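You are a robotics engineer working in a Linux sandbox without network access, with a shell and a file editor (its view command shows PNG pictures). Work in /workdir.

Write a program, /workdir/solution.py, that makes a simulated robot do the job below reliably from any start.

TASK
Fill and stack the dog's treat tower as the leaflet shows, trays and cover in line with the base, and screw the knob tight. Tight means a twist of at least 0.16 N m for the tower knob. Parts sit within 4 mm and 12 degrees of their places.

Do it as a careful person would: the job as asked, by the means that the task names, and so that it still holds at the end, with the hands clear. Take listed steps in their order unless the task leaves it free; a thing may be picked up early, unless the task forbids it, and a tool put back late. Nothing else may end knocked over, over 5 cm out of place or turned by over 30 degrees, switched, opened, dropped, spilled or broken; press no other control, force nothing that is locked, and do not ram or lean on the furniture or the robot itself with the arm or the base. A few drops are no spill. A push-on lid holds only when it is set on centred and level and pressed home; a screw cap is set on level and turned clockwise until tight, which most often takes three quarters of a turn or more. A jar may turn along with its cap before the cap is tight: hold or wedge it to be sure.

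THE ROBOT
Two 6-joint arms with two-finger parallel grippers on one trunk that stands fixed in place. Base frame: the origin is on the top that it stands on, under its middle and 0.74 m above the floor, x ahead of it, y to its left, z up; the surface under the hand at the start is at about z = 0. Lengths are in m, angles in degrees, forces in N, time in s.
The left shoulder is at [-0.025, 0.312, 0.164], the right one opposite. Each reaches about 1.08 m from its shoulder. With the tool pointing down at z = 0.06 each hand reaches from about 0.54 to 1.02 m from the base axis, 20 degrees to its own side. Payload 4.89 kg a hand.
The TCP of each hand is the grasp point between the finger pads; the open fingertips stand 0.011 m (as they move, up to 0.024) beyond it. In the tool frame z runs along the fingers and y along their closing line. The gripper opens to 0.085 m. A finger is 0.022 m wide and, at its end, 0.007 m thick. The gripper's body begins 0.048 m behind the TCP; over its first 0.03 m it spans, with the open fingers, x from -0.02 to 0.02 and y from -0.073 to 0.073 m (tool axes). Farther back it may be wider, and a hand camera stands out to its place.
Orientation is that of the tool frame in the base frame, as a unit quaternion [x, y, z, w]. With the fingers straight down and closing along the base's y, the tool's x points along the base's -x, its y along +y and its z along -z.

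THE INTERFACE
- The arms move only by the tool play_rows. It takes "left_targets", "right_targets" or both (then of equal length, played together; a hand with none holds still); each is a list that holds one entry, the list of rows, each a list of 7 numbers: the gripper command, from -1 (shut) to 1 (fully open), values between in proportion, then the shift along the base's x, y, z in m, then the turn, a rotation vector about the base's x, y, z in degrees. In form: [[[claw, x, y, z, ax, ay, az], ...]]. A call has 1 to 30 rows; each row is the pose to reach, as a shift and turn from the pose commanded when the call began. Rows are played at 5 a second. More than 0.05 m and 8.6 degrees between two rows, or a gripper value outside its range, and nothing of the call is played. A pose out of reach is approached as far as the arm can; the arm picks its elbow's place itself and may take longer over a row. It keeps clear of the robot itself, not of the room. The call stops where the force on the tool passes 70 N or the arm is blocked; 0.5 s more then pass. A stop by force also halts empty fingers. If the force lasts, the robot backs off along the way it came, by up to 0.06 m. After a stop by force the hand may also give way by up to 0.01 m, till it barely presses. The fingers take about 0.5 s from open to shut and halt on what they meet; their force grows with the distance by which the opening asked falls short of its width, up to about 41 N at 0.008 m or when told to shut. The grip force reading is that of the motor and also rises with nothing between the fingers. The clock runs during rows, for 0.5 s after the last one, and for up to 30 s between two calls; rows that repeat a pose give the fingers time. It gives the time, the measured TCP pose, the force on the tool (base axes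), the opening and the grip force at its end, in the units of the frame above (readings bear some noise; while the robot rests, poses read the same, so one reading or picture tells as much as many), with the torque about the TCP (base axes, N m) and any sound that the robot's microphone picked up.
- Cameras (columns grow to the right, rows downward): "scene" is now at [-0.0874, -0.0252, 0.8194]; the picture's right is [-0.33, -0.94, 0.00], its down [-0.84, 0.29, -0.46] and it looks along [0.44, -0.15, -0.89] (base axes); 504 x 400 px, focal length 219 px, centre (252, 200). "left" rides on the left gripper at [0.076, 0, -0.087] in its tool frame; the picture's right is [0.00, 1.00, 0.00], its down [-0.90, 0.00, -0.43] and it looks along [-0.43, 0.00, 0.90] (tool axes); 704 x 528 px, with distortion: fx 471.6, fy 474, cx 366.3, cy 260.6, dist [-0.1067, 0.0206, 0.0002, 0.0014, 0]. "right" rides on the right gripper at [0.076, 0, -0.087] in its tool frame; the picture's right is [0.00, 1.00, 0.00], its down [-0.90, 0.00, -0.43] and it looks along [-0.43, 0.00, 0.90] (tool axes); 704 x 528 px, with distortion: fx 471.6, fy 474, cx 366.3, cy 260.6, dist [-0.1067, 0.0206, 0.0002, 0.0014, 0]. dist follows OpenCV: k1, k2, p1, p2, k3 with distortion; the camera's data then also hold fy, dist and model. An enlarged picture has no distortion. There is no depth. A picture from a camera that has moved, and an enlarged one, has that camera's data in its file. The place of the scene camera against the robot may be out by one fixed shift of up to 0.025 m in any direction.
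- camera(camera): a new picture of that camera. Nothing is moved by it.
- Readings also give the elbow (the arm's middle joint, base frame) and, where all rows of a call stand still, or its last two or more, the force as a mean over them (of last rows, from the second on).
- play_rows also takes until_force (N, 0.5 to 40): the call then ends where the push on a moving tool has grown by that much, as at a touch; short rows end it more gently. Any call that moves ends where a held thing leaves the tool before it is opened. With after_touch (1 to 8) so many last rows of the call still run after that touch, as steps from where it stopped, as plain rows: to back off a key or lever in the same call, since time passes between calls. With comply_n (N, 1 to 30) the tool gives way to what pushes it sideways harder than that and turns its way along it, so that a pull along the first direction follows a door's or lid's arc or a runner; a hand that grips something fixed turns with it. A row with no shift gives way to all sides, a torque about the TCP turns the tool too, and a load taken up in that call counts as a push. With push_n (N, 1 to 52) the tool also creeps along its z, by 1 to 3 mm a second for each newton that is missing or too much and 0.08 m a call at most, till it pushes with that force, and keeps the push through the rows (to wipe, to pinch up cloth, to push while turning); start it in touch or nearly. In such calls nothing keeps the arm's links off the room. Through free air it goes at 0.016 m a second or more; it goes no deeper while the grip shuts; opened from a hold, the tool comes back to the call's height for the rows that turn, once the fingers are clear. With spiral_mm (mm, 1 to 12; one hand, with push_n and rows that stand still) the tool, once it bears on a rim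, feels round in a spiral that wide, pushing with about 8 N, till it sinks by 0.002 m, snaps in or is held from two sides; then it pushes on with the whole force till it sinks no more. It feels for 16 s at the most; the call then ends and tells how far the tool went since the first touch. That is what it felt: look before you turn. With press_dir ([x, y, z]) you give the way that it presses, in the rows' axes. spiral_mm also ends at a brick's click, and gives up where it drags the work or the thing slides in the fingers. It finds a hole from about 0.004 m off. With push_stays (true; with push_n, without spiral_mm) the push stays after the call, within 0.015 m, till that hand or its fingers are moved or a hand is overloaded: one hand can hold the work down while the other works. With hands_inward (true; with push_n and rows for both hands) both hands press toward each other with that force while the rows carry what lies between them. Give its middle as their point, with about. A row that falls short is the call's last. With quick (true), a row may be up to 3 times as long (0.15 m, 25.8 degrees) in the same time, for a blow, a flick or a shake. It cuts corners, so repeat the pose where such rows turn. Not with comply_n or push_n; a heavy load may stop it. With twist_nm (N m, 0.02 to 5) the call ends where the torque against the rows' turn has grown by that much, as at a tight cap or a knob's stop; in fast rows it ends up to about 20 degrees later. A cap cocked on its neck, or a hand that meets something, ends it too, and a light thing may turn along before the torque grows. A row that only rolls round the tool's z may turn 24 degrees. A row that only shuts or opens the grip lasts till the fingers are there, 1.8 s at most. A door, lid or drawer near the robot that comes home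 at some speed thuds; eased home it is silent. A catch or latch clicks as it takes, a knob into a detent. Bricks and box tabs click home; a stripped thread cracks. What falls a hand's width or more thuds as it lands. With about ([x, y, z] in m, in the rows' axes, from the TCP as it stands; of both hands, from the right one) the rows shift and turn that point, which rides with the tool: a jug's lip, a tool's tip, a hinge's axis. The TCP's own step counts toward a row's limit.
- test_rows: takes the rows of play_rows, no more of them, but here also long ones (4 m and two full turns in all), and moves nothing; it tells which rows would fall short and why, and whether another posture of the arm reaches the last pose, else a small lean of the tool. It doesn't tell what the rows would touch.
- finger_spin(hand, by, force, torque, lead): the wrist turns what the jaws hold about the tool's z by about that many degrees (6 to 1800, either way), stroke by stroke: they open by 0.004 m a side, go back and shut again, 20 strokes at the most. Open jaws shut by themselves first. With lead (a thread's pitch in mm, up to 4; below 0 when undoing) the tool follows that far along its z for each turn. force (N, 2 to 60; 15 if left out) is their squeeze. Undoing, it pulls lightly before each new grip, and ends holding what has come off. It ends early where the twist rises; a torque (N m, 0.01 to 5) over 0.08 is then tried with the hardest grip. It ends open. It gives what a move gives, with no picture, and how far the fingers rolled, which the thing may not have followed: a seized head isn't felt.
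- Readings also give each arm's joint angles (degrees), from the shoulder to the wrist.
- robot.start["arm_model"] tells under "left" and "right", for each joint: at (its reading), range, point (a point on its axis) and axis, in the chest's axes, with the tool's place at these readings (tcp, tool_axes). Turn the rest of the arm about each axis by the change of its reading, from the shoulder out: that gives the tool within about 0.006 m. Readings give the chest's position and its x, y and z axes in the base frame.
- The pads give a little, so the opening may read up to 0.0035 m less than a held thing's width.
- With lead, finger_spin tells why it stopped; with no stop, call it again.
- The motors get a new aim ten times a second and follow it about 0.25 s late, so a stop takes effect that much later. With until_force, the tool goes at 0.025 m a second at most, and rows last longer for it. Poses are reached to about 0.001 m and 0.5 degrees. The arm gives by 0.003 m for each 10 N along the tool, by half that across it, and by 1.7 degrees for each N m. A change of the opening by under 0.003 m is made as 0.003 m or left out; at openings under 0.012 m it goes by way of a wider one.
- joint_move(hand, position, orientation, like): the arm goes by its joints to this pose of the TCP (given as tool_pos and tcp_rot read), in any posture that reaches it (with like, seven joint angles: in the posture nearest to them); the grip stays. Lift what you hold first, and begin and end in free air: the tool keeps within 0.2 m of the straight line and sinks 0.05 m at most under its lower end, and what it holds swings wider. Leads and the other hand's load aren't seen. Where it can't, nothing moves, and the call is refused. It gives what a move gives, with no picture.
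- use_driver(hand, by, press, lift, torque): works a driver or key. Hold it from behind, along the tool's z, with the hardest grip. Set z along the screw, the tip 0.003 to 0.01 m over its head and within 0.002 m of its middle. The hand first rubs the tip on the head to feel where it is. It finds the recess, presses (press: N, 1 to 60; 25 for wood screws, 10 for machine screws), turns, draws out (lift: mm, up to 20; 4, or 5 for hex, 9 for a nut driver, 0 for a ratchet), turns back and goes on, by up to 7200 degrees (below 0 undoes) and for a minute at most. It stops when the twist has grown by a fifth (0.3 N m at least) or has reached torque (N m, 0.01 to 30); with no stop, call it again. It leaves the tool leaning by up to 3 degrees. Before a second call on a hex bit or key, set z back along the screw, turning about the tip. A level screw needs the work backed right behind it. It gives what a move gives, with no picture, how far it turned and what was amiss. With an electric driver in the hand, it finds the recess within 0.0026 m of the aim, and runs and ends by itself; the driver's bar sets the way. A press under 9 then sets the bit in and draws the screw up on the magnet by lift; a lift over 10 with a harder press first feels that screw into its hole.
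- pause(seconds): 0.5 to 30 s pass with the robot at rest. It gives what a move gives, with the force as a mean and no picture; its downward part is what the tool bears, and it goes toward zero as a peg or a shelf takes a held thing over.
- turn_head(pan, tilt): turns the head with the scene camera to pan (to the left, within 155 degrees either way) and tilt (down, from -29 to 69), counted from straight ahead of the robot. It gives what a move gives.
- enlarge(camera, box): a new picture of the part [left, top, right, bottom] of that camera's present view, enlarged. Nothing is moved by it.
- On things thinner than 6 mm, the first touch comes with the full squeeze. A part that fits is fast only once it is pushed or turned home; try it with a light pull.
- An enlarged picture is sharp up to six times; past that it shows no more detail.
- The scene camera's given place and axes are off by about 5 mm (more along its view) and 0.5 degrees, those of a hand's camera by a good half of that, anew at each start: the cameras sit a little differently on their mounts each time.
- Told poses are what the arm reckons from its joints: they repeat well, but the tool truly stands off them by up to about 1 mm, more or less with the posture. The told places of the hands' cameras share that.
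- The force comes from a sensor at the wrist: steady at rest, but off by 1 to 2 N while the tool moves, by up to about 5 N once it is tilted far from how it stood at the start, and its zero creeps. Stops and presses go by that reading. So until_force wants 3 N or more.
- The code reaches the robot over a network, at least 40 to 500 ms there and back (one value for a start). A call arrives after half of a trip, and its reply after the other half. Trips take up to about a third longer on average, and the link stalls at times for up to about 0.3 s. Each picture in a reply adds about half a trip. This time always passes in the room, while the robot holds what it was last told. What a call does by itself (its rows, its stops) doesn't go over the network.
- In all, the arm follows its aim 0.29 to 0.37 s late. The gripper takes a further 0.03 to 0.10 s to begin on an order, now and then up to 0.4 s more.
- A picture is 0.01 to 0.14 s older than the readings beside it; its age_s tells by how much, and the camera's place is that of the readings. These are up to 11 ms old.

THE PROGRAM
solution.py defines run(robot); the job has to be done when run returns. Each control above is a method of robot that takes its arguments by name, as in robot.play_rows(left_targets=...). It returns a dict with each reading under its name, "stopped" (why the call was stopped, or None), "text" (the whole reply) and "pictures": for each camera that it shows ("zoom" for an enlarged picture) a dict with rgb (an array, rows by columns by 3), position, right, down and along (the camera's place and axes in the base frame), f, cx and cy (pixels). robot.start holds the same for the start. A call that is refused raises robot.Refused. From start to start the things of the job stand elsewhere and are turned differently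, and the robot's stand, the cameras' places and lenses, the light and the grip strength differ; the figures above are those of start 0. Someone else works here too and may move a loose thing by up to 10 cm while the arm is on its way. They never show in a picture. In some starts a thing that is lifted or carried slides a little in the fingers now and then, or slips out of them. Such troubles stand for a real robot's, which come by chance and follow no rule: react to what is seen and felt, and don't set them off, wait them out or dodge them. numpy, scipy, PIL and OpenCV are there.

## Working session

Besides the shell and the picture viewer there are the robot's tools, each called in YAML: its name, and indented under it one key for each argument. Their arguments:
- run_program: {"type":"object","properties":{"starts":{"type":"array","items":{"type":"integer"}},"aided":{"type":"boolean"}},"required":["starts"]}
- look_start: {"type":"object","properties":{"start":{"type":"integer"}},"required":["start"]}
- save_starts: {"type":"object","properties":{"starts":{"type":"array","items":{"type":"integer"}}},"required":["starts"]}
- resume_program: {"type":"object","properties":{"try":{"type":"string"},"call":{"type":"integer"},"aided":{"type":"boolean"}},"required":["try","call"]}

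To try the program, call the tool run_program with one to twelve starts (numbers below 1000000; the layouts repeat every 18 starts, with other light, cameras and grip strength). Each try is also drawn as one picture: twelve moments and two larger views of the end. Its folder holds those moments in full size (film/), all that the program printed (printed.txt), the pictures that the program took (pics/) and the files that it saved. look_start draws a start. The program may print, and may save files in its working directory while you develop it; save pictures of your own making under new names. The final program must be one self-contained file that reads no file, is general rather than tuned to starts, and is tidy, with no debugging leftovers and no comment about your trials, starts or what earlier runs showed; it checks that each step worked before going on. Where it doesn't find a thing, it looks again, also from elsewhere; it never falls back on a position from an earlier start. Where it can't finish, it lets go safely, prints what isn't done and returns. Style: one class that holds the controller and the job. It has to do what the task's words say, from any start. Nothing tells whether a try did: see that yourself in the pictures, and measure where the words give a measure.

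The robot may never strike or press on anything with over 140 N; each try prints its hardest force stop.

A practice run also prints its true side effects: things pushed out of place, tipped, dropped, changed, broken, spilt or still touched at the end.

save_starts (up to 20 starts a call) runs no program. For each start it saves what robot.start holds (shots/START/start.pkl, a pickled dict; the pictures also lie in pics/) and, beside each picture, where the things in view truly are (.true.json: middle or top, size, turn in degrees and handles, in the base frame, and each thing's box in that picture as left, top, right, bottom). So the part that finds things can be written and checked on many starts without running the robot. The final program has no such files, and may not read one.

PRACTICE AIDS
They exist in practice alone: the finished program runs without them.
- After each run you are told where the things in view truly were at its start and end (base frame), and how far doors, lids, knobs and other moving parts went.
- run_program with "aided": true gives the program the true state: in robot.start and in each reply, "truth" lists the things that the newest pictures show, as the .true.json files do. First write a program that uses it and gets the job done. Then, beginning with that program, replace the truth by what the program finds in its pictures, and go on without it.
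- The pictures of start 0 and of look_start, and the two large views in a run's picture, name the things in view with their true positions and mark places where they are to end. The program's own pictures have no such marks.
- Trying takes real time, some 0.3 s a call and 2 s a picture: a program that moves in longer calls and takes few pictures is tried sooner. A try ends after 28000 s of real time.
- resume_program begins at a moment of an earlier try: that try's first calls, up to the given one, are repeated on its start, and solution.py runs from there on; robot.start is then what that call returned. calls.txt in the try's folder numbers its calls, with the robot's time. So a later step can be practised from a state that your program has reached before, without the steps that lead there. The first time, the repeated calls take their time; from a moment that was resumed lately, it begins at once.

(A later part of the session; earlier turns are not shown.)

```bash
cd /workdir && cat src/0_head.py src/2_move.py
```

```text
"""Fills and stacks the dog's treat tower as its leaflet shows, and screws the knob tight.

Poses are 4 x 4 matrices in the robot's base frame. A part's frame lies in the middle of its
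underside, with x along its length.
"""
from itertools import product
from types import SimpleNamespace

import cv2
import numpy as np
from scipy.optimize import least_squares
from scipy.sparse.csgraph import dijkstra
from scipy.spatial.transform import Rotation

# The leaflet's steps: each tray with the colour of its two treats, then cover, washer and knob.
LAYERS = (("blue", "beige"), ("yellow", "red"), ("purple", "green"), ("teal", "brown"))

# Length, width and height of the parts.
SIZE = {
    "base": (0.240, 0.120, 0.024),
    "tray": (0.204, 0.058, 0.023),
    "upturned tray": (0.204, 0.058, 0.023),
    "cover": (0.204, 0.058, 0.012),
    "treat": (0.046, 0.024, 0.016),
    "upright treat": (0.046, 0.016, 0.024),
    "washer": (0.038, 0.038, 0.010),
    "knob": (0.042, 0.042, 0.028),
    "leaflet": (0.420, 0.185, 0.265),
}
SYMMETRY = {kind: {"washer": 1, "knob": 45}.get(kind, 180) for kind in SIZE if kind != "leaflet"}
COLOURS = {
    ("base", "grey"): (85, 84, 81), ("cover", "orange"): (207, 111, 42),
    ("tray", "blue"): (60, 100, 162), ("tray", "yellow"): (212, 184, 52),
    ("tray", "purple"): (107, 69, 135), ("tray", "teal"): (50, 155, 138),
    ("treat", "beige"): (182, 143, 78), ("treat", "red"): (134, 50, 31),
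    ("treat", "green"): (98, 112, 41), ("treat", "brown"): (78, 46, 24),
    ("washer", "white"): (215, 209, 199), ("knob", "red"): (175, 46, 33),
}
# The ways to grip a part: the fingertips' height over its underside, its width there, the hand's shift along the pads,
# its turn and its leans. A treat is taken by a pair of lobes, since its waist would wedge on the pads.
LEANS = range(-32, 49, 8)
GRIPS = {
    "tray": [(0.006, 0.045, shift, 0, LEANS[:-1]) for shift in (0, -0.054, 0.054)],
    "cover": [(0.002, 0.045, shift, 0, LEANS) for shift in (0, -0.054, 0.054)],
    "treat": [(0.007, 0.024, shift, 0, LEANS) for shift in (-0.014, 0.014)],
    "washer": [(0.002, 0.038, 0, 0, LEANS)],
    "knob": [(0.007, 0.042, 0, 0, [0])],
}
# Further ways that do for moving a part aside, such as a tray from pocket to pocket and a treat from end to end.
SPARE_GRIPS = {
    "tray": [(0.011, 0.062, 0, 90, range(-32, 33, 8))],
    "upturned tray": [(0.004, 0.045, shift, 0, LEANS) for shift in (0, 0.054)],
    "treat": [(0.007, 0.046, 0, turn, LEANS) for turn in (50, 70, 90, 110, 130)]
             + [(0.007, 0.046, shift, 90, LEANS) for shift in (-0.006, 0.006)],
    "upright treat": [(0.010, 0.016, 0, 0, LEANS)],
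    "knob": [(0.007, 0.042, 0, 0, LEANS)],
}
# For a part that lies the wrong way up: the shift and turn from which it topples on to a place, and the grip for that.
TOPPLE = {
    "upturned tray": ((0.08, 0, 0.102, 0, -2.0, 0), (0.004, 0.045, 0.054, 0, (40, 48))),
    "upright treat": ((0, 0, 0.008, 1.05, 0, 0), (0.006, 0.046, 0, 90, LEANS)),
}
POST_TOP, POST_SHOULDER = 0.153, 0.138
POCKET_X, POCKET_DEPTH = 0.058, 0.019
DROP_SHIFT = 0.0016  # A treat that is let go tips, and lands this much nearer to the end that was held.
WIDE_RELEASE = 0.03  # By how much the fingers open to leave a part room to topple.
THREAD_PITCH_MM, KNOB_TWIST = 2.0, 26
TIGHT, KNOB_STOP = 0.25, 0.38  # Torques in N m: the least that counts as tight, and where twisting ends.

# The robot: the side on which each arm's links are set off, the links' lengths and the hand.
SIDE = {"left": -1, "right": 1}
SHOULDER_Z, UPPER_ARM, FOREARM = 0.164, 0.425, 0.392
WRIST_ASIDE, WRIST_LINK, HAND_LENGTH = 0.134, 0.100, 0.242
FULL_OPENING = 0.085
FINGERTIP = ((0.0, 0.0125, 0.029, 0.042, 0.055, 0.068, 0.085), (0.0237, 0.0242, 0.0236, 0.0223, 0.0199, 0.0167, 0.011))
DOWN = np.diag([-1.0, 1.0, -1.0, 1.0])

# How far a part may be off a guess, along and about its own axes (m and radians).
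LYING = (0.01, 0.01, 0.0001, 0.0005, 0.0005, 0.2)
ROUGH = (0.01, 0.01, 0.015, 0.005, 0.005, 0.2)
IN_HAND = (0.0018, 0.001, 0.004, 0.005, 0.1, 0.04)
FALLEN = (0.01, 0.01, 0.01, 0.2, 0.2, 0.2)
PERCHED = (0.003, 0.003, 0.002, 0.02, 0.05, 0.1)
ON_POST = (0.002, 0.002, 0.004, 0.005, 0.005, 0.2)
SWELL = 0.0004  # By how much an outline may look wider or narrower than it is.
GOOD_FIT, FAIR_FIT = 0.58, 0.42  # The share of an outline that has to match: anywhere, and where a part is expected.
TRIES = 8


class TreatTower:
    """The robot's controller and the job."""

    class Trouble(Exception):
        """A step did not work."""

    def __init__(self, robot):
        self.robot = robot
        self.state = robot.start
        self.random = np.random.default_rng(0)
        self.foot = {hand: np.array([*robot.start["arm_model"][hand]["point"][0][:2], 0.0]) for hand in SIDE}
        self.opening = dict.fromkeys(SIDE, FULL_OPENING)
        self.mount = {hand: np.eye(4) for hand in SIDE}
        self.wrist_error = {hand: np.zeros(2) for hand in SIDE}
        self.rest = {hand: self.tool(hand) for hand in SIDE}
        self.scene_shift = np.zeros(3)
        self.hand = "right"
        self.held = None
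        self.site = self.pose()
        self.loose = []
        self.absent = []
        self.todo = self.steps()
        self.base = None
        self.leaflet = None
        self.height = SIZE["base"][2]
        self.table = np.array([[-np.inf, -np.inf], [np.inf, np.inf]])
        self.outlines = {kind: self.outline(kind) for kind in SYMMETRY}

    # ---------------------------------------------------------------- poses

    @staticmethod
    def pose(x=0.0, y=0.0, z=0.0, yaw=0.0, pitch=0.0):
        """A shift, followed by turns in degrees about z and then about the turned y."""
        pose = np.eye(4)
        pose[:3, :3] = Rotation.from_euler("ZY", [yaw, pitch], degrees=True).as_matrix()
        pose[:3, 3] = x, y, z
        return pose

    @staticmethod
    def nudge(step):
        """The pose of a shift and a rotation vector, given as six numbers."""
        pose = np.eye(4)
        pose[:3, :3] = cv2.Rodrigues(np.array(step[3:6], float))[0]
        pose[:3, 3] = step[:3]
        return pose

    @staticmethod
    def apply(pose, points):
        return np.asarray(points) @ np.swapaxes(pose[..., :3, :3], -1, -2) + pose[..., None, :3, 3]

    @staticmethod
    def yaw(pose):
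        return float(np.degrees(np.arctan2(pose[1, 0], pose[0, 0])))

    @staticmethod
    def wrap(angle, period=360.0):
        return (angle + period / 2) % period - period / 2

    @staticmethod
    def apart(a, b):
        """The level distance between two poses."""
        return float(np.linalg.norm(a[:2, 3] - b[:2, 3]))

    def raised(self, pose, by):
        return self.pose(z=by) @ pose

    def level(self, pose, z=0.0):
        """The pose that lies level at a height, straight under or over the given one."""
        return self.pose(*pose[:2, 3], z, self.yaw(pose))

    # ---------------------------------------------------------------- moving

    def told(self, hand):
        """The tool's pose as the arm reckons it."""
        pose = np.eye(4)
        pose[:3, :3] = Rotation.from_quat(self.state[f"{hand}_tcp_rot"]).as_matrix()
        pose[:3, 3] = self.state[f"{hand}_tool_pos"]
        return pose

    def tool(self, hand):
        return self.bent(hand, self.told(hand)[None], self.wrist_error[hand])[0]

    def width(self, hand):
        return self.state[f"{hand}_width"]

    def span(self, hand):
        """The widest that a hand's fingers will be on its next move."""
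        return max(self.opening[hand], self.width(hand))

    def play(self, hand, tools, **options):
        """Plays the tool poses as rows. Returns why the robot stopped, or None."""
        claw = min(2 * self.opening[hand] / FULL_OPENING - 1, 1)
        origin = self.told(hand)
        for first in range(0, len(tools), 30):
            chunk = self.bent(hand, np.array(tools[first:first + 30]), -self.wrist_error[hand])
            turns = Rotation.from_matrix(chunk[:, :3, :3] @ origin[:3, :3].T).as_rotvec(degrees=True)
            jumps = np.flatnonzero(np.linalg.norm(turns, axis=1) > 170)
            if len(jumps):
                cut = first + jumps[0]
                return self.play(hand, tools[first:cut], **options) or self.play(hand, tools[cut:], **options)
            rows = np.c_[np.full(len(chunk), claw), chunk[:, :3, 3] - origin[:3, 3], turns]
            self.state = self.robot.play_rows(**{f"{hand}_targets": [rows.tolist()]}, **options)
            if self.held is not None:
                self.site = self.tool(hand)
            if self.state["stopped"]:
                return self.state["stopped"]
            origin = chunk[-1]
            if np.linalg.norm(self.told(hand)[:3, 3] - origin[:3, 3]) > 0.005:
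                return "out of reach"
        return None

    @staticmethod
    def eased(length, step):
        """Shares of a way, one for each row, that begin and end gently and keep the rows under a step."""
        count = int(np.ceil(length / step)) + 2
        speeds = np.minimum(np.minimum(np.arange(count) + 0.5, np.arange(count)[::-1] + 0.5) / 2, 1)
        return np.cumsum(speeds) / speeds.sum()

    def line(self, start, goal, shares):
        turn = Rotation.from_matrix(goal[:3, :3] @ start[:3, :3].T).as_rotvec()
        tools = np.tile(start, (len(shares), 1, 1))
        tools[:, :3, :3] = Rotation.from_rotvec(np.outer(shares, turn)).as_matrix() @ start[:3, :3]
        tools[:, :3, 3] += np.outer(shares, goal[:3, 3] - start[:3, 3])
        return tools

    def slide(self, hand, goal, step=0.02, **options):
        """A straight move. Returns why the robot stopped, or None."""
        start = self.tool(hand)
        turn = np.degrees(Rotation.from_matrix(goal[:3, :3] @ start[:3, :3].T).magnitude())
        length = max(np.linalg.norm(goal[:3, 3] - start[:3, 3]), turn * step / 6)
        return self.play(hand, self.line(start, goal, self.eased(length, step)), **options)

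    def travel(self, hand, goal):
        """Brings the tool to a pose by a clear way."""
        way = self.route(hand, self.tool(hand), goal, self.span(hand), self.held)
        if way is None:
            raise self.Trouble(f"the {hand} hand has no clear way")
        step = 0.035 if self.held is None else 0.025
        polar = [a + np.outer(self.eased(self.polar_length(a, b), step), b - a) for a, b in zip(way, way[1:])]
        stopped = self.play(hand, self.from_polar(hand, np.concatenate(polar)))
        if stopped:
            raise self.Trouble(f"the {hand} hand didn't get there ({stopped})")

    def grip(self, hand, opening):
        """Moves the fingers alone and returns the width that they reach."""
        self.opening[hand] = opening
        self.play(hand, [self.tool(hand)] * 3)
        return self.width(hand)

    def park(self, hand):
        if np.linalg.norm(self.tool(hand)[:3, 3] - self.park_pose(hand)[:3, 3]) > 0.01:
            self.travel(hand, self.park_pose(hand))
        self.rest[hand] = self.park_pose(hand)

    def park_both(self):
        for hand in (self.hand, self.other(self.hand)):
            self.park(hand)

    def use(self, hand):
        """Gets the other arm out of a hand's way."""
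        self.park(self.other(hand))
        self.hand = hand

    def lower(self, hand, goal, force, gently=0.005):
        """Goes straight to a pose, the last stretch slowly, and ends at a touch. Returns the way that is left."""
        start = self.tool(hand)
        length = np.linalg.norm(goal[:3, 3] - start[:3, 3])
        left = np.r_[np.arange(0, gently, 0.001), np.arange(gently, length, 0.0035)]
        stopped = self.play(hand, self.line(start, goal, 1 - left[left < length][::-1] / length), until_force=force)
        self.note("lower", (stopped or "")[:18], (self.tool(hand)[:3, 3] - goal[:3, 3]) * 1e3, self.state[f"{hand}_contact_force"])
        return self.tool(hand)[2, 3] - goal[2, 3]
```

```bash
cd /workdir && cat src/5_handle.py
```

```text
    # ---------------------------------------------------------------- handling parts

    def grasp(self, grip, lean=0.0):
        """The tool's pose in a part's frame: turned about the part's middle, shifted along the pads, and leaning."""
        height, width, shift, turn, _ = grip
        corner = 0.011 * np.sin(np.radians(lean))
        tips = self.pose(yaw=turn) @ self.pose(x=shift - corner, z=max(height, 0.002 + abs(corner)), pitch=lean)
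        return tips @ self.pose(z=np.interp(width, *FINGERTIP)) @ DOWN

    def lowest(self, tool, opening):
        """The height of the fingertips' lowest corner."""
        outer = opening / 2 + 0.007
        corners = product((-0.011, 0.011), (-outer, outer), [np.interp(opening, *FINGERTIP)])
        return self.apply(tool, list(corners))[:, 2].min()

    def rises(self, tool, heights):
        return np.array([self.raised(tool, height) for height in heights])

    def descent(self, place, load):
        """Tool poses on a load's way down to its place, from over the post."""
        drop = POCKET_DEPTH - GRIPS["treat"][0][0] if load.kind == "treat" else 0
        return self.rises(place @ np.linalg.inv(load.pose), np.linspace(POST_TOP + 0.015 - place[2, 3], drop, 5))

    def room_at(self, hand, place, load):
        """The room that the hand has on its way down to a place, and as it lets go there."""
        opening = load.width + (0.01 if self.at_tower(place) else WIDE_RELEASE)
        return self.clearance(hand, self.descent(place, load), min(opening, FULL_OPENING), boxes=self.tower_boxes()[2:])

    def at_tower(self, place):
        return self.apart(place, self.base) < 0.1

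    def plans(self, part, target, grips, failed):
        """The ways to take a part to a place: by which hand, how gripped, and which way round."""
        kind, least = part.kind, 0.004 if self.at_tower(target) else -0.004
        turns = [self.pose(yaw=yaw) for yaw in range(0, 360, max(SYMMETRY[kind], 15))]
        around = [box for box in self.loose_boxes(part) if self.apart(box[0], part.pose) < 0.3]
        around += self.tower_boxes()[2 * (self.apart(part.pose, self.base) < 0.01):]
        plans = []
        for hand, (grip, lean) in product(SIDE, [(grip, lean) for grip in grips for lean in grip[-1]]):
            depth, width, offset = grip[:3]
            grasp = self.grasp(grip, lean)
            load = SimpleNamespace(kind=kind, pose=np.linalg.inv(grasp), width=width)
            takes, puts = [], []
            for place in (target @ turn for turn in turns):
                room = self.room_at(hand, place, load)
                if room > 0.004:
                    puts.append((100 * min(room, 0.016), place, self.to_polar(hand, self.descent(place, load)[0])))
            for turn, gap in product(turns if puts else (), (0.024, 0.014, 0.008)):
                tools = self.rises(part.pose @ turn @ grasp, (0, 0.015, 0.03))
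                room = min(self.clearance(hand, tools, width + gap, boxes=around),
                           self.clearance(hand, tools, width, load) + 0.01, 0.02)
                room -= 0.004 * sum(plan.hand == hand and np.allclose(plan.source @ plan.grasp, tools[0], atol=0.2)
                                    for plan in failed)
                if room > least and self.lowest(tools[0], width) > 0.001:
                    ease = 100 * room + 200 * min(room - 0.004, 0) + 50 * gap
                    takes.append((ease, part.pose @ turn, self.to_polar(hand, tools[-1]), gap))
            for (ease, source, here, gap), (room, place, there) in product(takes, puts):
                awkward = 0.01 * (np.hypot(*here[4:]) + np.hypot(*there[4:])) + 4 * abs(offset) + 2 * offset
                far = 0.3 * self.polar_length(here, there) + 0.2 * (hand != self.hand) + 0.5 * here[1]
                plans.append(SimpleNamespace(merit=ease + room - awkward - far, part=part, hand=hand, grasp=grasp,
                                             load=load, opening=width + gap, source=source, target=place, depth=depth, info=(hand, offset, lean, ease / 100 - gap / 2, room / 100, grip[3])))
        return plans

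    def loose_boxes(self, but=None):
        return [self.part_box(part.kind, part.pose) for part in self.loose if part is not but]

    def free_place(self, part):
        """A place on the table near a part, where it lies clear of everything and both hands reach it."""
        boxes = self.fixed_boxes() + self.tower_boxes() + self.loose_boxes(part)

        def merit(place):
            points = self.apply(place, self.outlines[part.kind].points[::4])
            room = min(self.outside(points, box).min() for box in boxes)
            reaches = np.linalg.norm(points[:, None] - list(self.foot.values()), axis=2)
            room = min(room, reaches.min() - 0.22, 0.85 - reaches.max(), self.apart(place, self.base) - 0.15, 0.05)
            return room - 0.05 * self.apart(place, part.pose)

        xs, ys = (np.arange(low + 0.2, high - 0.2, 0.03) for low, high in self.table.T)
        return max((self.pose(x, y, 0, yaw) for x, y, yaw in product(xs, ys, (0, 90))), key=merit)

    def headroom(self, hand, tool, heights, opening, load):
        """The first of these heights over a tool pose at which there is room, or else the last; as a pose."""
        poses = self.rises(tool, heights)
        return next((pose for pose in poses if self.room_in(hand, pose, opening, load) > 0.012), poses[-1])

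    def lifted(self, hand, tool, load):
        """How far a tool goes straight up with its load: a little from the table, and from the tower over the post."""
        part = tool @ load.pose
        if self.outside(part[None, :3, 3], self.box(self.base, *SIZE["base"][:2], 0, POST_TOP))[0] == 0:
            return self.raised(tool, max(POST_TOP + 0.015 - part[2, 3], 0))
        return self.headroom(hand, tool, (0.045, 0.03), load.width, load)

    def choose(self, parts, target, grips, failed):
        """The best plan for which there is a clear way from one of these like parts to a place; or None."""
        plans = [plan for part in parts for plan in self.plans(part, target, grips, failed)]
        for plan in sorted(plans, key=lambda plan: -plan.merit)[:12]:
            lifted = self.lifted(plan.hand, plan.source @ plan.grasp, plan.load)
            if self.route(plan.hand, lifted, self.descent(plan.target, plan.load)[0], plan.opening, plan.load):
                self.note("plan", plan.part.colour, plan.part.kind, plan.info, target[:3, 3] * 1e3)
                failed.append(plan)
                return plan
        return None

    def approach(self, tool, heights):
        self.travel(self.hand, self.headroom(self.hand, tool, heights, self.span(self.hand), self.held))

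    def take(self, plan):
        """Looks at a part from ever nearer, grips it and lifts it."""
        hand, part, kind = plan.hand, plan.part, plan.part.kind
        self.use(hand)
        self.opening[hand], self.site = plan.opening, part.pose
        self.approach(plan.source @ plan.grasp, (0.11, 0.08, 0.05, 0.03))
        pose = plan.source
        for height in (SIZE[kind][2] - plan.depth + 0.012, 0, None):
            view = self.look(hand)
            seen = self.spot(view, kind, part.colour, pose, 0.03, self.tower_boxes()[2:])
            if seen is None or (kind == "tray" and pose is plan.source and not self.pockets_show(view, seen)):
                self.absent.append(part)
                raise self.Trouble(f"no {part.colour} {kind} lies where one was seen")
            if self.distance(kind, seen, pose) > (0.015 if height else 0.003):
                raise self.Trouble(f"the {part.colour} {kind} is not where it was seen")
            self.note("seen", (np.linalg.inv(pose) @ seen)[:3, 3] * 1e3, self.yaw(np.linalg.inv(pose) @ seen), part=(kind, seen))
            pose = seen
            if height:
                self.slide(hand, self.raised(pose @ plan.grasp, height))
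            elif height == 0 and self.lower(hand, pose @ plan.grasp, 6, 0.002) > 0.002:
                raise self.Trouble(f"the fingers met something at the {part.colour} {kind}")
        closed = self.grip(hand, 0.0)
        self.note("grip", closed * 1e3, self.state[f"{hand}_gripper_force"])
        if not -0.005 < closed - plan.load.width < 0.004:
            raise self.Trouble(f"the fingers missed the {part.colour} {kind}")
        self.held = SimpleNamespace(kind=kind, colour=part.colour, pose=plan.load.pose, source=pose, width=closed)
        self.loose = [other for other in self.loose if other is not part]
        if self.slide(hand, self.lifted(hand, self.tool(hand), self.held), 0.012):
            raise self.Trouble(f"the {part.colour} {kind} didn't come up")

    def holding(self):
        return self.held is not None and self.width(self.hand) > self.held.width - 0.004

    def check_hold(self, view):
        """Measures how the held part sits in the fingers."""
        held, tool = self.held, self.tool(self.hand)
        pose, pads = tool @ held.pose, tool @ self.pose(z=0.015)
        best, score = None, 0.33 if held.kind == "knob" else 0.45  # The knob's near rim hardly shows against its wall.
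        yaws = (0, -7, 7) if held.kind == "treat" else (0,)
        for pitches, xs in (((0, -5, 5), (0,)), ((0, -7, 7, -15, 15, -25, 25), (0, -0.005, 0.005, -0.01, 0.01))):
            for yaw, pitch, x, z in product(yaws, pitches, xs, (0, -0.005, 0.005)):
                guess = pads @ self.pose(yaw=yaw, pitch=pitch) @ np.linalg.inv(pads) @ pose @ self.pose(x=x, z=z)
                fit = self.fit([view], held.kind, guess, 0.003, IN_HAND)
                doubt = 0.1 * any((yaw, pitch, x, z)) + 10 * abs(x) + 4 * abs(z) + 0.002 * abs(pitch)
                if fit is not None and fit.score - doubt > score:
                    best, score = fit, fit.score - doubt
            if score > 0.62:
                break
        if not self.holding() or best is None:
            raise self.Trouble(f"the {held.colour} {held.kind} has slipped")
        before, now = (self.project(view, self.apply(where, best.points)) for where in (pose, best.pose))
        moved = np.linalg.norm(now - before, axis=1).mean()
        change = np.linalg.inv(pose) @ best.pose  # DEV
        self.note("hold", round(score, 2), len(pitches), round(moved, 1), change[:3, 3] * 1e3, Rotation.from_matrix(change[:3, :3]).as_rotvec(degrees=True), part=(held.kind, best.pose))
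        if moved > 6:
            held.pose = np.linalg.inv(tool) @ best.pose

    def load_boxes(self):
        return [self.part_box(self.held.kind, self.tool(self.hand) @ self.held.pose)] if self.held else []

    def sight_base(self, view, over):
        """Goes to where, near a pose over the tower, the camera sees most of the base, and measures the base."""
        hand, outline = self.hand, self.outlines["base"]

        def merit(tool):
            if self.room_in(hand, tool, self.width(hand), self.held) < 0.012:
                return -1
            relative = self.tool(hand) @ np.linalg.inv(tool)
            blockers = [(relative @ middle, half) for middle, half in self.tower_boxes()[1:]] + self.load_boxes()
            seen = self.in_sight(view, self.apply(relative @ self.base, outline.points), blockers)
            return seen[outline.facing < 0].mean() + seen[outline.facing == 0].mean() - self.apart(tool, over)

        shifts = product(np.arange(-0.15, 0.16, 0.05), repeat=2)
        self.measure_base(self.look_from(max((self.pose(x, y, 0.01) @ over for x, y in shifts), key=merit)))

    def measure_base(self, view):
        base = self.spot(view, "base", "grey", self.base, 0.03, self.load_boxes())
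        if base is None or self.apart(base, self.base) > 0.02:
            raise self.Trouble("the tower is not where it was seen")
        self.note("base", (np.linalg.inv(self.base) @ base)[:3, 3] * 1e3, self.yaw(np.linalg.inv(self.base) @ base), part=("base", base))
        self.base = self.level(base)

    def carry(self, plan):
        """Brings the held part over its place. Returns the place, as newly measured."""
        hand, held, place = self.hand, self.held, np.linalg.inv(self.base) @ plan.target
        view = self.look(hand)
        self.check_hold(view)
        self.sight_base(view, self.descent(self.base @ place, held)[0])
        place = self.base @ place
        self.travel(hand, self.descent(place, held)[0])
        return place

    def line_up(self, place, height):
        """Holds the part at a height over its place, however it sits in the fingers by now. Returns the picture."""
        hand, held = self.hand, self.held
        for _ in range(3):
            before = held.pose
            tool = self.raised(place, height) @ np.linalg.inv(held.pose)
            if self.room_at(hand, place, held) < 0.002 or self.slide(hand, tool):
                raise self.Trouble(f"the {held.colour} {held.kind} has turned in the fingers")
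            view = self.look(hand)
            self.check_hold(view)
            if held.pose is before:
                break
        return view

    def let_go(self, by=0.014):
        """Opens the fingers and lifts them straight up; at the tower, over the post's height."""
        hand = self.hand
        self.grip(hand, self.width(hand) + by)
        self.held = None
        tool = self.tool(hand)
        clear = POST_TOP + 0.07 if self.base is not None and self.apart(tool, self.base) < 0.16 else 0.09
        if tool[2, 3] < clear:
            self.slide(hand, self.raised(tool, clear - tool[2, 3]))

    def set_down(self, place):
        """Brings the held part to a place outside the tower, or back on to it, until it touches."""
        hand, held = self.hand, self.held
        tool = place @ np.linalg.inv(held.pose)
        if not np.allclose(self.tool(hand)[:2], tool[:2], atol=0.03):
            self.slide(hand, self.lifted(hand, self.tool(hand), held), 0.01)
            self.travel(hand, self.lifted(hand, tool, held))
        above = self.tool(hand)
        if self.lower(hand, self.raised(tool, -0.002), 5) > 0.006 and not self.state["stopped"]:
            self.slide(hand, above)
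            raise self.Trouble(f"the {hand} hand can't set the {held.colour} {held.kind} down")

    def thread(self, place):
        """Lowers the held part over the post and on to the stack.

        Where the part lands on the post's sloping shoulder, the hand gives way toward the middle and tries again."""
        hand, held = self.hand, self.held
        self.line_up(place, POST_TOP + 0.008 - place[2, 3])
        drop = POST_SHOULDER - 0.008 - place[2, 3]
        aim = self.raised(place, drop) @ np.linalg.inv(held.pose)
        for angle in 2.4 * np.arange(10):
            left = self.lower(hand, aim, 6, 0.01)
            if left < 0.002 or left > 0.013:
                break
            given = self.tool(hand)[:2, 3] - aim[:2, 3]
            aim = self.pose(*1.5 * given + 0.0006 * np.array([np.cos(angle), np.sin(angle)])) @ aim
            self.slide(hand, self.raised(aim, left + 0.003))
        seat = self.raised(self.tool(hand), aim[2, 3] - drop - 0.006 - self.tool(hand)[2, 3])
        if left >= 0.002 or not 0.0008 < self.lower(hand, seat, 8, 0.01) < 0.0105:
            raise self.Trouble(f"the {held.colour} {held.kind} didn't seat on the stack")

    def drop_in(self, place, tray):
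        """Lowers the held treat into its pocket, as far as the fingers go."""
        hand, held = self.hand, self.held
        pocket = np.linalg.inv(self.base @ tray.place) @ place
        seen = self.placed(self.line_up(place, POCKET_DEPTH + 0.012), tray)
        if seen is None or not self.seated(tray, seen):
            raise self.Trouble(f"the {tray.colour} tray is not as it was put")
        grasp = np.linalg.inv(held.pose)
        tool = seen @ pocket @ self.pose(x=np.copysign(DROP_SHIFT, -self.apply(grasp, [(0, 0, 0.024)])[0, 0])) @ grasp
        tool = self.raised(tool, max(self.height + 0.001 - self.lowest(tool, held.width), 0))
        self.slide(hand, self.raised(tool, self.tool(hand)[2, 3] - tool[2, 3]))
        if self.lower(hand, tool, 4, 0.003) > 0.003:
            raise self.Trouble(f"the {held.colour} treat didn't go into its pocket")

    def spin(self, by):
        """Runs the knob down its thread, lightly. Returns whether it has met resistance."""
        self.state = self.robot.finger_spin(hand=self.hand, by=by, force=20, torque=0.08, lead=THREAD_PITCH_MM)
        self.note("spin", self.state["stopped"], self.state["fingers rolled"], self.tool(self.hand)[:3, 3] * 1e3)
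        return bool(self.state["stopped"])

    def twist(self):
        """Turns the knob on in small steps with the hardest grip. Returns the greatest torque that it took.

        The turn is kept so short that the tower stays in line even if it should turn along."""
        hand, torques = self.hand, []
        slack = self.state[f"{hand}_ft_torque"][2]
        self.grip(hand, 0.0)
        start = self.tool(hand)
        for angle in range(2, KNOB_TWIST + 1, 2):
            self.play(hand, [start @ self.pose(yaw=angle)] * 2)
            torques.append(self.state[f"{hand}_ft_torque"][2] - slack)
            if torques[-1] > KNOB_STOP:
                break
        self.note("twist", np.array(torques) * 100)
        return max(torques)

    def start_thread(self, place):
        """Sets the held knob on the post's tip and gives it its first turn."""
        self.line_up(place, POST_TOP + 0.008 - place[2, 3])
        if self.lower(self.hand, self.raised(place, 0.007) @ np.linalg.inv(self.held.pose), 4, 0.012) > 0.007:
            raise self.Trouble("the knob didn't take the thread")
        self.held = None
        self.spin(540)

    def reach_knob(self, seen):
        """Puts the open fingers round the knob on the post, where the wrist has room to twist."""
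        hand = self.hand
        self.opening[hand] = SIZE["knob"][1] + 0.02

        def ease(tool):
            ends = np.array([tool, tool @ self.pose(yaw=KNOB_TWIST)])
            room = min(self.clearance(hand, ends, self.opening[hand]), 0.02)
            return room - 1e-5 * abs(self.joints(hand, ends).roll[0])

        tool = max((seen @ self.pose(yaw=yaw) @ self.grasp(GRIPS["knob"][0]) for yaw in range(0, 360, 45)), key=ease)
        self.approach(tool, (0.045,))
        if self.lower(hand, tool, 6, 0.002) > 0.002:
            raise self.Trouble("the fingers met something at the knob")

    def tighten(self, step, seen):
        """Screws the knob down on to the washer, and then tight."""
        met, torque = False, 0.0
        for _ in range(8):
            self.reach_knob(seen)
            if met and seen[2, 3] < step.place[2, 3] + 0.006:
                met, torque = False, self.twist()
            else:
                met = self.spin(900)
            self.let_go()
            seen = self.placed(self.look(self.hand), step)
            if seen is None:
                raise self.Trouble("the knob is not on the post")
            if torque > TIGHT:
                return
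        raise self.Trouble("the knob is not screwed down tight")
```

```bash
cd /workdir && cat src/6_job.py
```

```text
    # ---------------------------------------------------------------- the job

    def steps(self):
        """The leaflet's steps, each with the part's place in the base's frame."""
        steps, z = [], SIZE["base"][2]

        def add(kind, colour, place, tray=None):
            steps.append(SimpleNamespace(kind=kind, colour=colour, place=place, found=place, tray=tray, failed=[]))
            return steps[-1]

        for tray_colour, treat_colour in LAYERS:
            tray = add("tray", tray_colour, self.pose(z=z))
            z += SIZE["tray"][2]
            for x in (-POCKET_X, POCKET_X):
                add("treat", treat_colour, self.pose(x, 0, z - POCKET_DEPTH), tray)
        for kind, colour in (("cover", "orange"), ("washer", "white"), ("knob", "red")):
            add(kind, colour, self.pose(z=z))
            z += SIZE[kind][2]
        return steps

    def find(self, step):
        """The loose parts for a step. If the scene camera shows none, the hand cameras search."""
        near = step.failed[-1].source if step.failed else self.base
        return self.among(self.loose, step) or [
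            SimpleNamespace(kind=step.kind, colour=step.colour, pose=self.sweep(step.kind, step.colour, near))]

    def in_pocket(self, view, colour, place, blockers):
        """A treat's pose in its pocket: flat, or with one end up on the rim if that fits clearly better; or None."""
        flat = self.spot(view, "treat", colour, place, 0.01, blockers)
        if flat is None:
            return None
        tilts = (self.pose(x=-end * x, z=0.0098, pitch=26 * end) for end in (-1, 1) for x in (0, 0.004))
        fits = [self.fit([view], "treat", flat, 0.002, LYING, blockers)]
        fits += [self.fit([view], "treat", place @ tilt, 0.003, PERCHED, blockers) for tilt in tilts]
        best = max(filter(None, fits), key=lambda fit: fit.score + 0.08 * (fit is fits[0]), default=None)
        return best and best.pose

    def placed(self, view, step):
        """The pose of a step's part, if the picture shows it on the post or in its pocket; else None."""
        place, blockers = self.base @ step.place, self.tower_boxes()[2:] + self.load_boxes()
        if step.kind == "knob":
            fits = [self.fit([view], "knob", place @ self.pose(z=z, yaw=yaw), 0.003, ON_POST)
                    for z, yaw in product((0, 0.004, 0.008, 0.012), (0, 15, 30))]
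            best = max(filter(None, fits), key=lambda fit: fit.score, default=None)
            seen = best.pose if best and best.score > FAIR_FIT and self.suits(view, best, step.colour) else None
        elif step.kind == "treat":
            seen = self.in_pocket(view, step.colour, place, blockers)
        else:
            seen = self.spot(view, step.kind, step.colour, self.base @ step.found, 0.01, blockers)
        if seen is None or self.apart(seen, place) > 0.008:
            return None
        step.found = np.linalg.inv(self.base) @ seen
        error = np.linalg.inv(place) @ seen  # DEV
        self.note("placed", step.kind, error[:3, 3] * 1e3, self.yaw(error), part=(step.kind, seen))
        return seen

    def seated(self, step, seen):
        """Whether a placed part lies as it should: a treat flat, and a tray or the cover in line with the base."""
        if step.kind in ("tray", "cover"):
            return abs(self.wrap(self.yaw(seen) - self.yaw(self.base), SYMMETRY[step.kind])) < 3
        return seen[2, 2] > 0.98

    def move_aside(self, part, failed):
        """Lays a part on a free place of the table, the right way up if it can. Returns whether it is moved."""
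        place = self.free_place(part)
        ways = [(place, GRIPS.get(part.kind, []) + SPARE_GRIPS.get(part.kind, []))]
        if part.kind in TOPPLE:
            tilt, grip = TOPPLE[part.kind]
            ways = [(place @ self.pose(yaw=yaw) @ self.nudge(tilt), [grip]) for yaw in (0, 180)] + ways
        plan = next(filter(None, (self.choose([part], target, grips, failed) for target, grips in ways)), None)
        if plan is not None:
            self.take(plan)
            self.set_down(plan.target)
            self.let_go(WIDE_RELEASE)
            part.pose = plan.target
        return plan is not None

    def put_right(self, step):
        """Moves a step's part aside if, where it was last handled, it lies aslant, on its side or on something."""
        for part in self.look_round(step, self.level(self.site)[:3, 3]):
            odd = part.kind != step.kind or self.distance(part.kind, part.pose, self.level(part.pose)) > 0.006
            mistaken = [other for other in self.among(self.loose, step) if self.apart(other.pose, part.pose) < 0.025]
            self.note("round", part.kind, round(part.score, 2), bool(odd), len(mistaken), self.missing(step), part.pose[:3, 3] * 1e3, float(np.degrees(np.arccos(min(part.pose[2, 2], 1)))), part=(part.kind, part.pose))
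            if odd and (mistaken or self.missing(step)):
                known = self.loose
                self.loose = [other for other in known if all(other is not one for one in mistaken)]
                if self.move_aside(part, step.failed):
                    raise self.Trouble(f"the {step.colour} {step.kind} didn't lie flat on the table")
                self.loose = known

    def bring(self, step, parts):
        """Takes one of the parts to a step's place, and returns where it is seen then."""
        target = self.base @ step.place
        plan = self.choose(parts, target, GRIPS[step.kind], step.failed)
        if plan is None and self.move_aside(parts[0], step.failed):
            plan = self.choose(parts[:1], target, GRIPS[step.kind], step.failed)
        if plan is None:
            raise self.Trouble(f"no hand can take the {step.colour} {step.kind} to its place")
        self.take(plan)
        place = self.carry(plan)
        if step.kind == "knob":
            self.start_thread(place)
        elif step.kind == "treat":
            self.drop_in(place, step.tray)
        else:
            self.thread(place)
        self.let_go()
        seen = self.placed(self.look(self.hand), step)
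        if seen is None or not self.seated(step, seen):
            raise self.Trouble(f"the {step.colour} {step.kind} is not in its place")
        return seen

    def do(self, step, again):
        """Does one of the leaflet's steps. After a trouble, it first looks how things stand."""
        seen = None
        if again:
            if step.tray is None:
                self.base = self.level(self.sweep("base", "grey", self.base))
            else:
                self.do(step.tray, again)
            view = self.look_down((self.base @ step.place)[:3, 3])
            self.measure_base(view)
            seen = self.placed(view, step)
            if seen is None:
                self.survey()
                self.put_right(step)
        if seen is None:
            seen = self.bring(step, self.find(step))
        elif not self.seated(step, seen):
            seen = self.bring(step, [SimpleNamespace(kind=step.kind, colour=step.colour, pose=seen)])
        if step.kind == "knob":
            self.tighten(step, seen)

    def withdraw(self):
        """Sets down what the working hand holds, and lifts the hand away."""
        if self.holding():
            try:
                self.set_down(self.held.source)
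            except self.Trouble:
                below = self.level(self.tool(self.hand) @ self.held.pose)
                self.lower(self.hand, below @ np.linalg.inv(self.held.pose), 5)
        self.let_go()

    def persist(self, action):
        """Does an action, and tries it anew after a trouble."""
        for attempt in range(TRIES):
            try:
                return action(attempt > 0)
            except (self.Trouble, self.robot.Refused) as trouble:
                self.note("TROUBLE", trouble, self.width(self.hand) * 1e3, self.tool(self.hand)[:3, 3] * 1e3)
                self.note("LOOK", self.look(self.hand).noise)
                self.withdraw()
                if attempt == TRIES - 1:
                    raise

    def note(self, *words, part=None):
        pass

    def build(self):
        while self.todo:
            step = self.todo[0]
            if step.kind in ("tray", "cover"):
                self.height = step.place[2, 3] + SIZE[step.kind][2]
            self.persist(lambda again: self.do(step, again))
            self.todo.pop(0)

    def run(self):
        self.state = self.robot.turn_head(pan=0, tilt=62)
        for hand in SIDE:
            self.slide(hand, self.raised(self.tool(hand), max(0.45 - self.tool(hand)[2, 3], 0)), 0.04)
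            self.rest[hand] = self.tool(hand)
        try:
            self.persist(lambda again: self.get_bearings())
            self.build()
            self.persist(lambda again: self.park_both())
        except (self.Trouble, self.robot.Refused) as trouble:
            print(f"Stopped because {trouble}.")
        if self.todo:
            print("Not done:", ", ".join(f"{step.colour} {step.kind}" for step in self.todo))
        else:
            print("The tower is filled and stacked, and its knob is tight.")


def run(robot):
    TreatTower(robot).run()
```

```bash
cd /workdir && cat src/4_find.py
```

```text
    # ---------------------------------------------------------------- finding things

    def map_room(self, view):
        """Finds the table's edges and the leaflet, in a picture that shows the whole table."""
        cell = 0.005
        xs, ys = np.arange(-0.3, 1.2, cell), np.arange(-1.2, 1.2, cell)
        plane = np.stack(np.broadcast_arrays(xs[:, None], ys, 0.0), -1)
        tone = self.sample(view.tone, self.project(view, plane))
        hue = tone - tone.mean(2, keepdims=True)
        usual = np.median(hue[(xs > 0.15) & (xs < 0.5)][:, np.abs(ys) < 0.3], (0, 1))
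        bare = np.linalg.norm(hue - usual, axis=2) < 0.3 * np.linalg.norm(usual)
        bare &= self.in_sight(view, plane)
        for axis, (places, shares) in enumerate(((xs, bare[:, np.abs(ys) < 0.5].mean(1)),
                                                 (ys, bare[(xs > 0.25) & (xs < 0.7)].mean(0)))):
            total, middle = np.cumsum(shares - 0.25), np.searchsorted(places, (0.3, 0.0)[axis])
            self.table[:, axis] = places[total[:middle].argmin()], places[middle + total[middle:].argmax()]

        half = SIZE["leaflet"][0] / 2
        grid = np.stack(np.meshgrid(*[np.arange(-0.28, 0.281, cell)] * 2, indexing="ij"), -1)
        best = 0.5
        for yaw in range(-135, -44, 2):
            along, back = np.moveaxis(grid @ self.pose(yaw=yaw)[:2, :2], -1, 0)
            card = (np.abs(along) < half) & (back > 0) & (back < 0.04)
            front = (np.abs(along) < half) & (back < 0) & (back > -0.03)
            sides = (np.abs(np.abs(along) - half - 0.035) < 0.025) & (back > 0) & (back < 0.04)
            stencil = (front / front.sum() + sides / sides.sum()) / 2 - card / card.sum()
            scores = cv2.filter2D(bare.astype(np.float32), -1, stencil)
            i, j = np.unravel_index(scores.argmax(), scores.shape)
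            if scores[i, j] > best:
                best, self.leaflet = scores[i, j], self.pose(xs[i], ys[j], 0, yaw)

    def scene_tiles(self):
        """Enlarged pictures of the table, each with the middle of the square that it shows."""
        whole = self.look("scene")
        self.map_room(whole)
        tiles = []
        for x in np.arange(0.1, self.table[1, 0], 0.26):
            for y in np.linspace(self.table[0, 1] + 0.15, self.table[1, 1] - 0.15, 5):
                corners = self.project(whole, np.array(list(product((x - 0.19, x + 0.19), (y - 0.21, y + 0.21), [0]))))
                box = np.clip([corners.min(0), corners.max(0)], 0, whole.rgb.shape[1::-1]).astype(int)
                if np.all(box[1] - box[0] > 30):
                    picture = self.robot.enlarge(camera="scene", box=box.ravel().tolist())["pictures"]["zoom"]
                    tiles.append((self.view(picture, "scene"), np.array([x, y, 0])))
        return tiles

    def gather(self, tiles, kinds, freedom=LYING):
        """The parts of these kinds that lie on the table in the pictures, each once; the large and sure ones first."""
        seen, parts = [], []
        for (view, centre), kind in product(tiles, kinds):
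            blockers = self.fixed_boxes() + ([] if kind == "base" else self.tower_boxes())
            for part in self.search([view], kind, centre, 0.15, freedom, blockers):
                unlike = self.colours(view, part, blockers)
                part.colour = min(unlike, key=unlike.get)
                if (kind, part.colour) in COLOURS and unlike[part.colour] < 0.4:
                    seen.append(part)
        for part in sorted(seen, key=lambda part: -part.score * part.share**0.3 - SIZE[part.kind][0]):
            on_table = np.all((self.table[0] < part.pose[:2, 3]) & (part.pose[:2, 3] < self.table[1]))
            if on_table and not any(self.overlap(part, other) for other in parts):
                parts.append(part)
        return parts

    def overlap(self, a, b):
        """Whether the middle of one part lies within the other."""
        return any(np.all(np.abs((np.linalg.inv(one.pose) @ two.pose)[:2, 3]) < np.array(SIZE[one.kind][:2]) * 0.45)
                   for one, two in ((a, b), (b, a)))

    def survey(self):
        """Finds the loose parts with the scene camera, and returns its pictures."""
        self.park_both()
        self.loose, tiles = [], self.scene_tiles()
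        for part in self.gather(tiles, GRIPS):
            if self.missing(part) and not self.mirage(part):
                self.loose.append(part)
            self.note("  loose", part.kind, part.colour, round(part.score, 2), round(part.share, 2), any(part is p for p in self.loose), part=(part.kind, part.pose))
        return tiles

    def missing(self, like):
        """Whether the steps to come need more such parts than are known to lie on the table."""
        return len(self.among(self.loose, like)) < len(self.among(self.todo, like))

    def mirage(self, part):
        """Whether a near look has shown that no such part lies there."""
        return any(np.linalg.norm((part.pose - other.pose)[:3, 3]) < 0.008 for other in self.among(self.absent, part))

    @staticmethod
    def among(things, like):
        """Those of the things that have the same kind and colour."""
        return [thing for thing in things if (thing.kind, thing.colour) == (like.kind, like.colour)]

    def hovers(self, point):
        """Makes a hand ready to look down on a point from over the post's height, and returns the poses for that."""
        tools = [self.pose(*point[:2], max(point[2] + 0.12, POST_TOP + 0.06), yaw) @ DOWN for yaw in range(0, 360, 30)]
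        for hand in (self.hand, self.other(self.hand)):
            clear = [tool for tool in tools if self.room_in(hand, tool, FULL_OPENING) > 0.014]
            if clear:
                self.use(hand)
                self.opening[hand] = FULL_OPENING
                return clear
        raise self.Trouble("neither hand gets over the place")

    def look_from(self, tool):
        self.travel(self.hand, tool)
        return self.look(self.hand)

    def look_down(self, point):
        """A hand camera's picture of a point, from the handiest side."""
        tools = self.hovers(point)
        now = self.to_polar(self.hand, self.tool(self.hand))
        return self.look_from(min(tools, key=lambda tool: self.polar_length(now, self.to_polar(self.hand, tool))))

    def look_round(self, step, site):
        """Finds a step's parts near a site, however they lie, in pictures from three sides. The surest come first."""
        try:
            tools = sorted(self.hovers(site), key=lambda tool: self.joints(self.hand, tool[None]).roll[0])
            views = [self.look_from(tools[len(tools) * sixths // 6]) for sixths in (1, 3, 5)]
        except self.Trouble:
            return []
        tower, seen, parts = self.tower_boxes(), [], []
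        shapes = {"treat": (("treat", 0), ("treat", 35), ("upright treat", 0)), "tray": (("upturned tray", 0),)}
        for kind, pitch in shapes.get(step.kind, ((step.kind, 0),)):
            seen += self.search(views, kind, site, 0.12, FALLEN, tower, self.height + 0.01, pitch)
        for part in sorted(seen, key=lambda part: -part.score):
            part.colour = step.colour
            if step.kind == "tray" and any(self.pockets_show(view, part.pose) for view in views):
                part.kind = "tray"
            points = self.apply(part.pose, self.outlines[part.kind].points)
            support = min(points[:, 2].min(), *(self.outside(points, box).min() for box in tower + self.loose_boxes()))
            if (abs(support) < 0.005 and sum(self.suits(view, part, step.colour, tower) for view in views) > 1
                    and not self.mirage(part) and not any(self.overlap(part, other) for other in parts)):
                parts.append(part)
        return parts

    def sweep(self, kind, colour, near, freedom=LYING):
        """Searches the table with the hand cameras, outward from a pose. Returns the part's pose."""
        xs, ys = (np.linspace(low + 0.1, high - 0.1, int((high - low) / 0.2) + 1) for low, high in self.table.T)
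        places = [near] + [self.pose(x, y) for x, y in product(xs, ys)]
        for place in sorted(places, key=lambda place: self.apart(place, near)):
            try:
                view = self.look_down([*place[:2, 3], 0.15])
            except self.Trouble:
                continue
            blockers = [] if kind == "base" else self.tower_boxes()
            pose = self.spot(view, kind, colour, self.pose(*place[:2, 3], 0, self.yaw(near)), 0.15, blockers, freedom)
            if pose is not None:
                return pose
        raise self.Trouble(f"the {colour} {kind} is nowhere in sight")

    def like(self, part, pose):
        """Of the poses in which a part looks the same, the one that is turned most like the given one."""
        turn = self.yaw(pose) - self.yaw(part.pose)
        return part.pose @ self.pose(yaw=turn - self.wrap(turn, SYMMETRY[part.kind]))

    def pockets_show(self, view, pose):
        """Whether a tray in this pose lies the right way up."""
        edges = self.match_edges(view, "tray", pose, 3)
        if edges is None:
            return False
        pockets = np.all(np.abs(np.abs(edges.points[:, :2]) - (POCKET_X, 0)) < (0.03, 0.02), 1)
        return edges.weights[pockets].sum() > 0.4 * pockets.sum()

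    def suits(self, view, part, colour, blockers=()):
        unlike = self.colours(view, part, blockers)
        return unlike[colour] < min(0.35, *unlike.values()) + 0.2

    def spot(self, view, kind, colour, pose, radius, blockers=(), freedom=LYING):
        """The pose of the part of that kind and colour that lies nearest to a pose, and at its height; or None."""
        parts = self.search([view], kind, pose[:3, 3], radius, freedom, blockers)
        near = self.fit([view], kind, pose, 0.003, freedom, blockers)
        if near is not None and near.score > FAIR_FIT:
            parts.append(near)
        best = max((part for part in parts if self.suits(view, part, colour, blockers)), default=None,
                   key=lambda part: part.score - 3 * min(self.distance(kind, self.like(part, pose), pose), 0.05))
        return best and self.like(best, pose)

    def distance(self, kind, a, b):
        """How far a part's outline goes, at the most, from one pose to another."""
        points = self.outlines[kind].points
        return np.linalg.norm(self.apply(a, points) - self.apply(b, points), axis=1).max()

    def calibrate(self, hand):
        """Finds how a hand's camera sits and how its wrist is off, from pictures of the base from all round."""
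        self.use(hand)
        facing = self.joints(hand, (self.raised(self.base, 0.2) @ DOWN)[None]).heading[0]
        stands = ((0.0, 0, 0.22), (0.0, 25, 0.21), (-0.09, -10, 0.12))
        sights = []
        for index, yaw in enumerate(np.linspace(-140, 140, 8)):
            back, lean, height = stands[index % 3]
            stand = self.pose(x=back, pitch=lean) @ self.pose(z=height)
            tool = self.pose(*self.base[:3, 3], facing + yaw) @ stand @ DOWN
            if self.room_in(hand, tool, FULL_OPENING) < 0.015:
                continue
            view = self.look_from(tool)
            base = self.spot(view, "base", "grey", self.base, 0.12, freedom=ROUGH)
            if base is None:
                continue
            if self.apart(base, self.base) > 0.02:
                raise self.Trouble("the base is not where it was seen")
            self.base = self.level(base)
            sights.append((self.match_edges(view, "base", base, 2.5), self.told(hand)))
        if len(sights) < 4:
            raise self.Trouble(f"the {hand} camera has too few pictures of the base")

        def base_pose(x):
            return self.base @ self.nudge([x[8], x[9], 0, 0, 0, x[10]])

        def errors(x):
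            rows = [x[:3] / 0.002, x[3:8] / 0.0035]
            for edges, tool in sights:
                camera = self.bent(hand, tool[None], x[6:8])[0] @ np.linalg.inv(tool) @ edges.view.told @ self.nudge(x)
                rows.append(self.edge_errors(edges, base_pose(x), camera) * edges.weights * edges.main)
            return np.concatenate(rows)

        result = least_squares(errors, np.zeros(11), loss="soft_l1", f_scale=0.4, x_scale=0.001)
        self.note("calib", hand, len(sights), result.x[:3] * 1e3, np.degrees(result.x[3:8]), np.percentile(np.abs(result.fun), 80))
        if np.percentile(np.abs(result.fun), 80) > 1.5:
            raise self.Trouble(f"the {hand} camera's pictures of the base don't agree")
        self.mount[hand], self.wrist_error[hand], self.base = self.nudge(result.x), result.x[6:8], base_pose(result.x)

    def get_bearings(self):
        """Finds the base and the parts, and takes the error out of all three cameras."""
        self.park_both()
        self.base, self.scene_shift = None, np.zeros(3)
        tiles = self.scene_tiles()
        parts = self.gather(tiles, ("base", "tray", "cover"), ROUGH)
        height = np.median([part.pose[2, 3] for part in parts] or [0])
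        eye = tiles[0][0].pose[:3, 3]
        places = [eye + (part.pose[:3, 3] - eye) * (eye[2] - height) / (eye[2] - part.pose[2, 3])
                  for part in parts if part.kind == "base"]
        guess = self.pose(*places[0][:2]) if places else self.pose(*self.table.mean(0))
        self.base = self.level(self.sweep("base", "grey", guess, ROUGH))
        for hand in (self.hand, self.other(self.hand)):
            self.calibrate(hand)
        self.scene_shift = self.base[:3, 3] - places[0] if places else np.array([0, 0, -height])
        self.note("scene", self.scene_shift * 1e3)
        bases = self.gather(self.survey(), ["base"])
        if np.linalg.norm(self.scene_shift) > 0.045 or (bases and self.apart(bases[0].pose, self.base) > 0.008):
            raise self.Trouble("the base has been moved")
```

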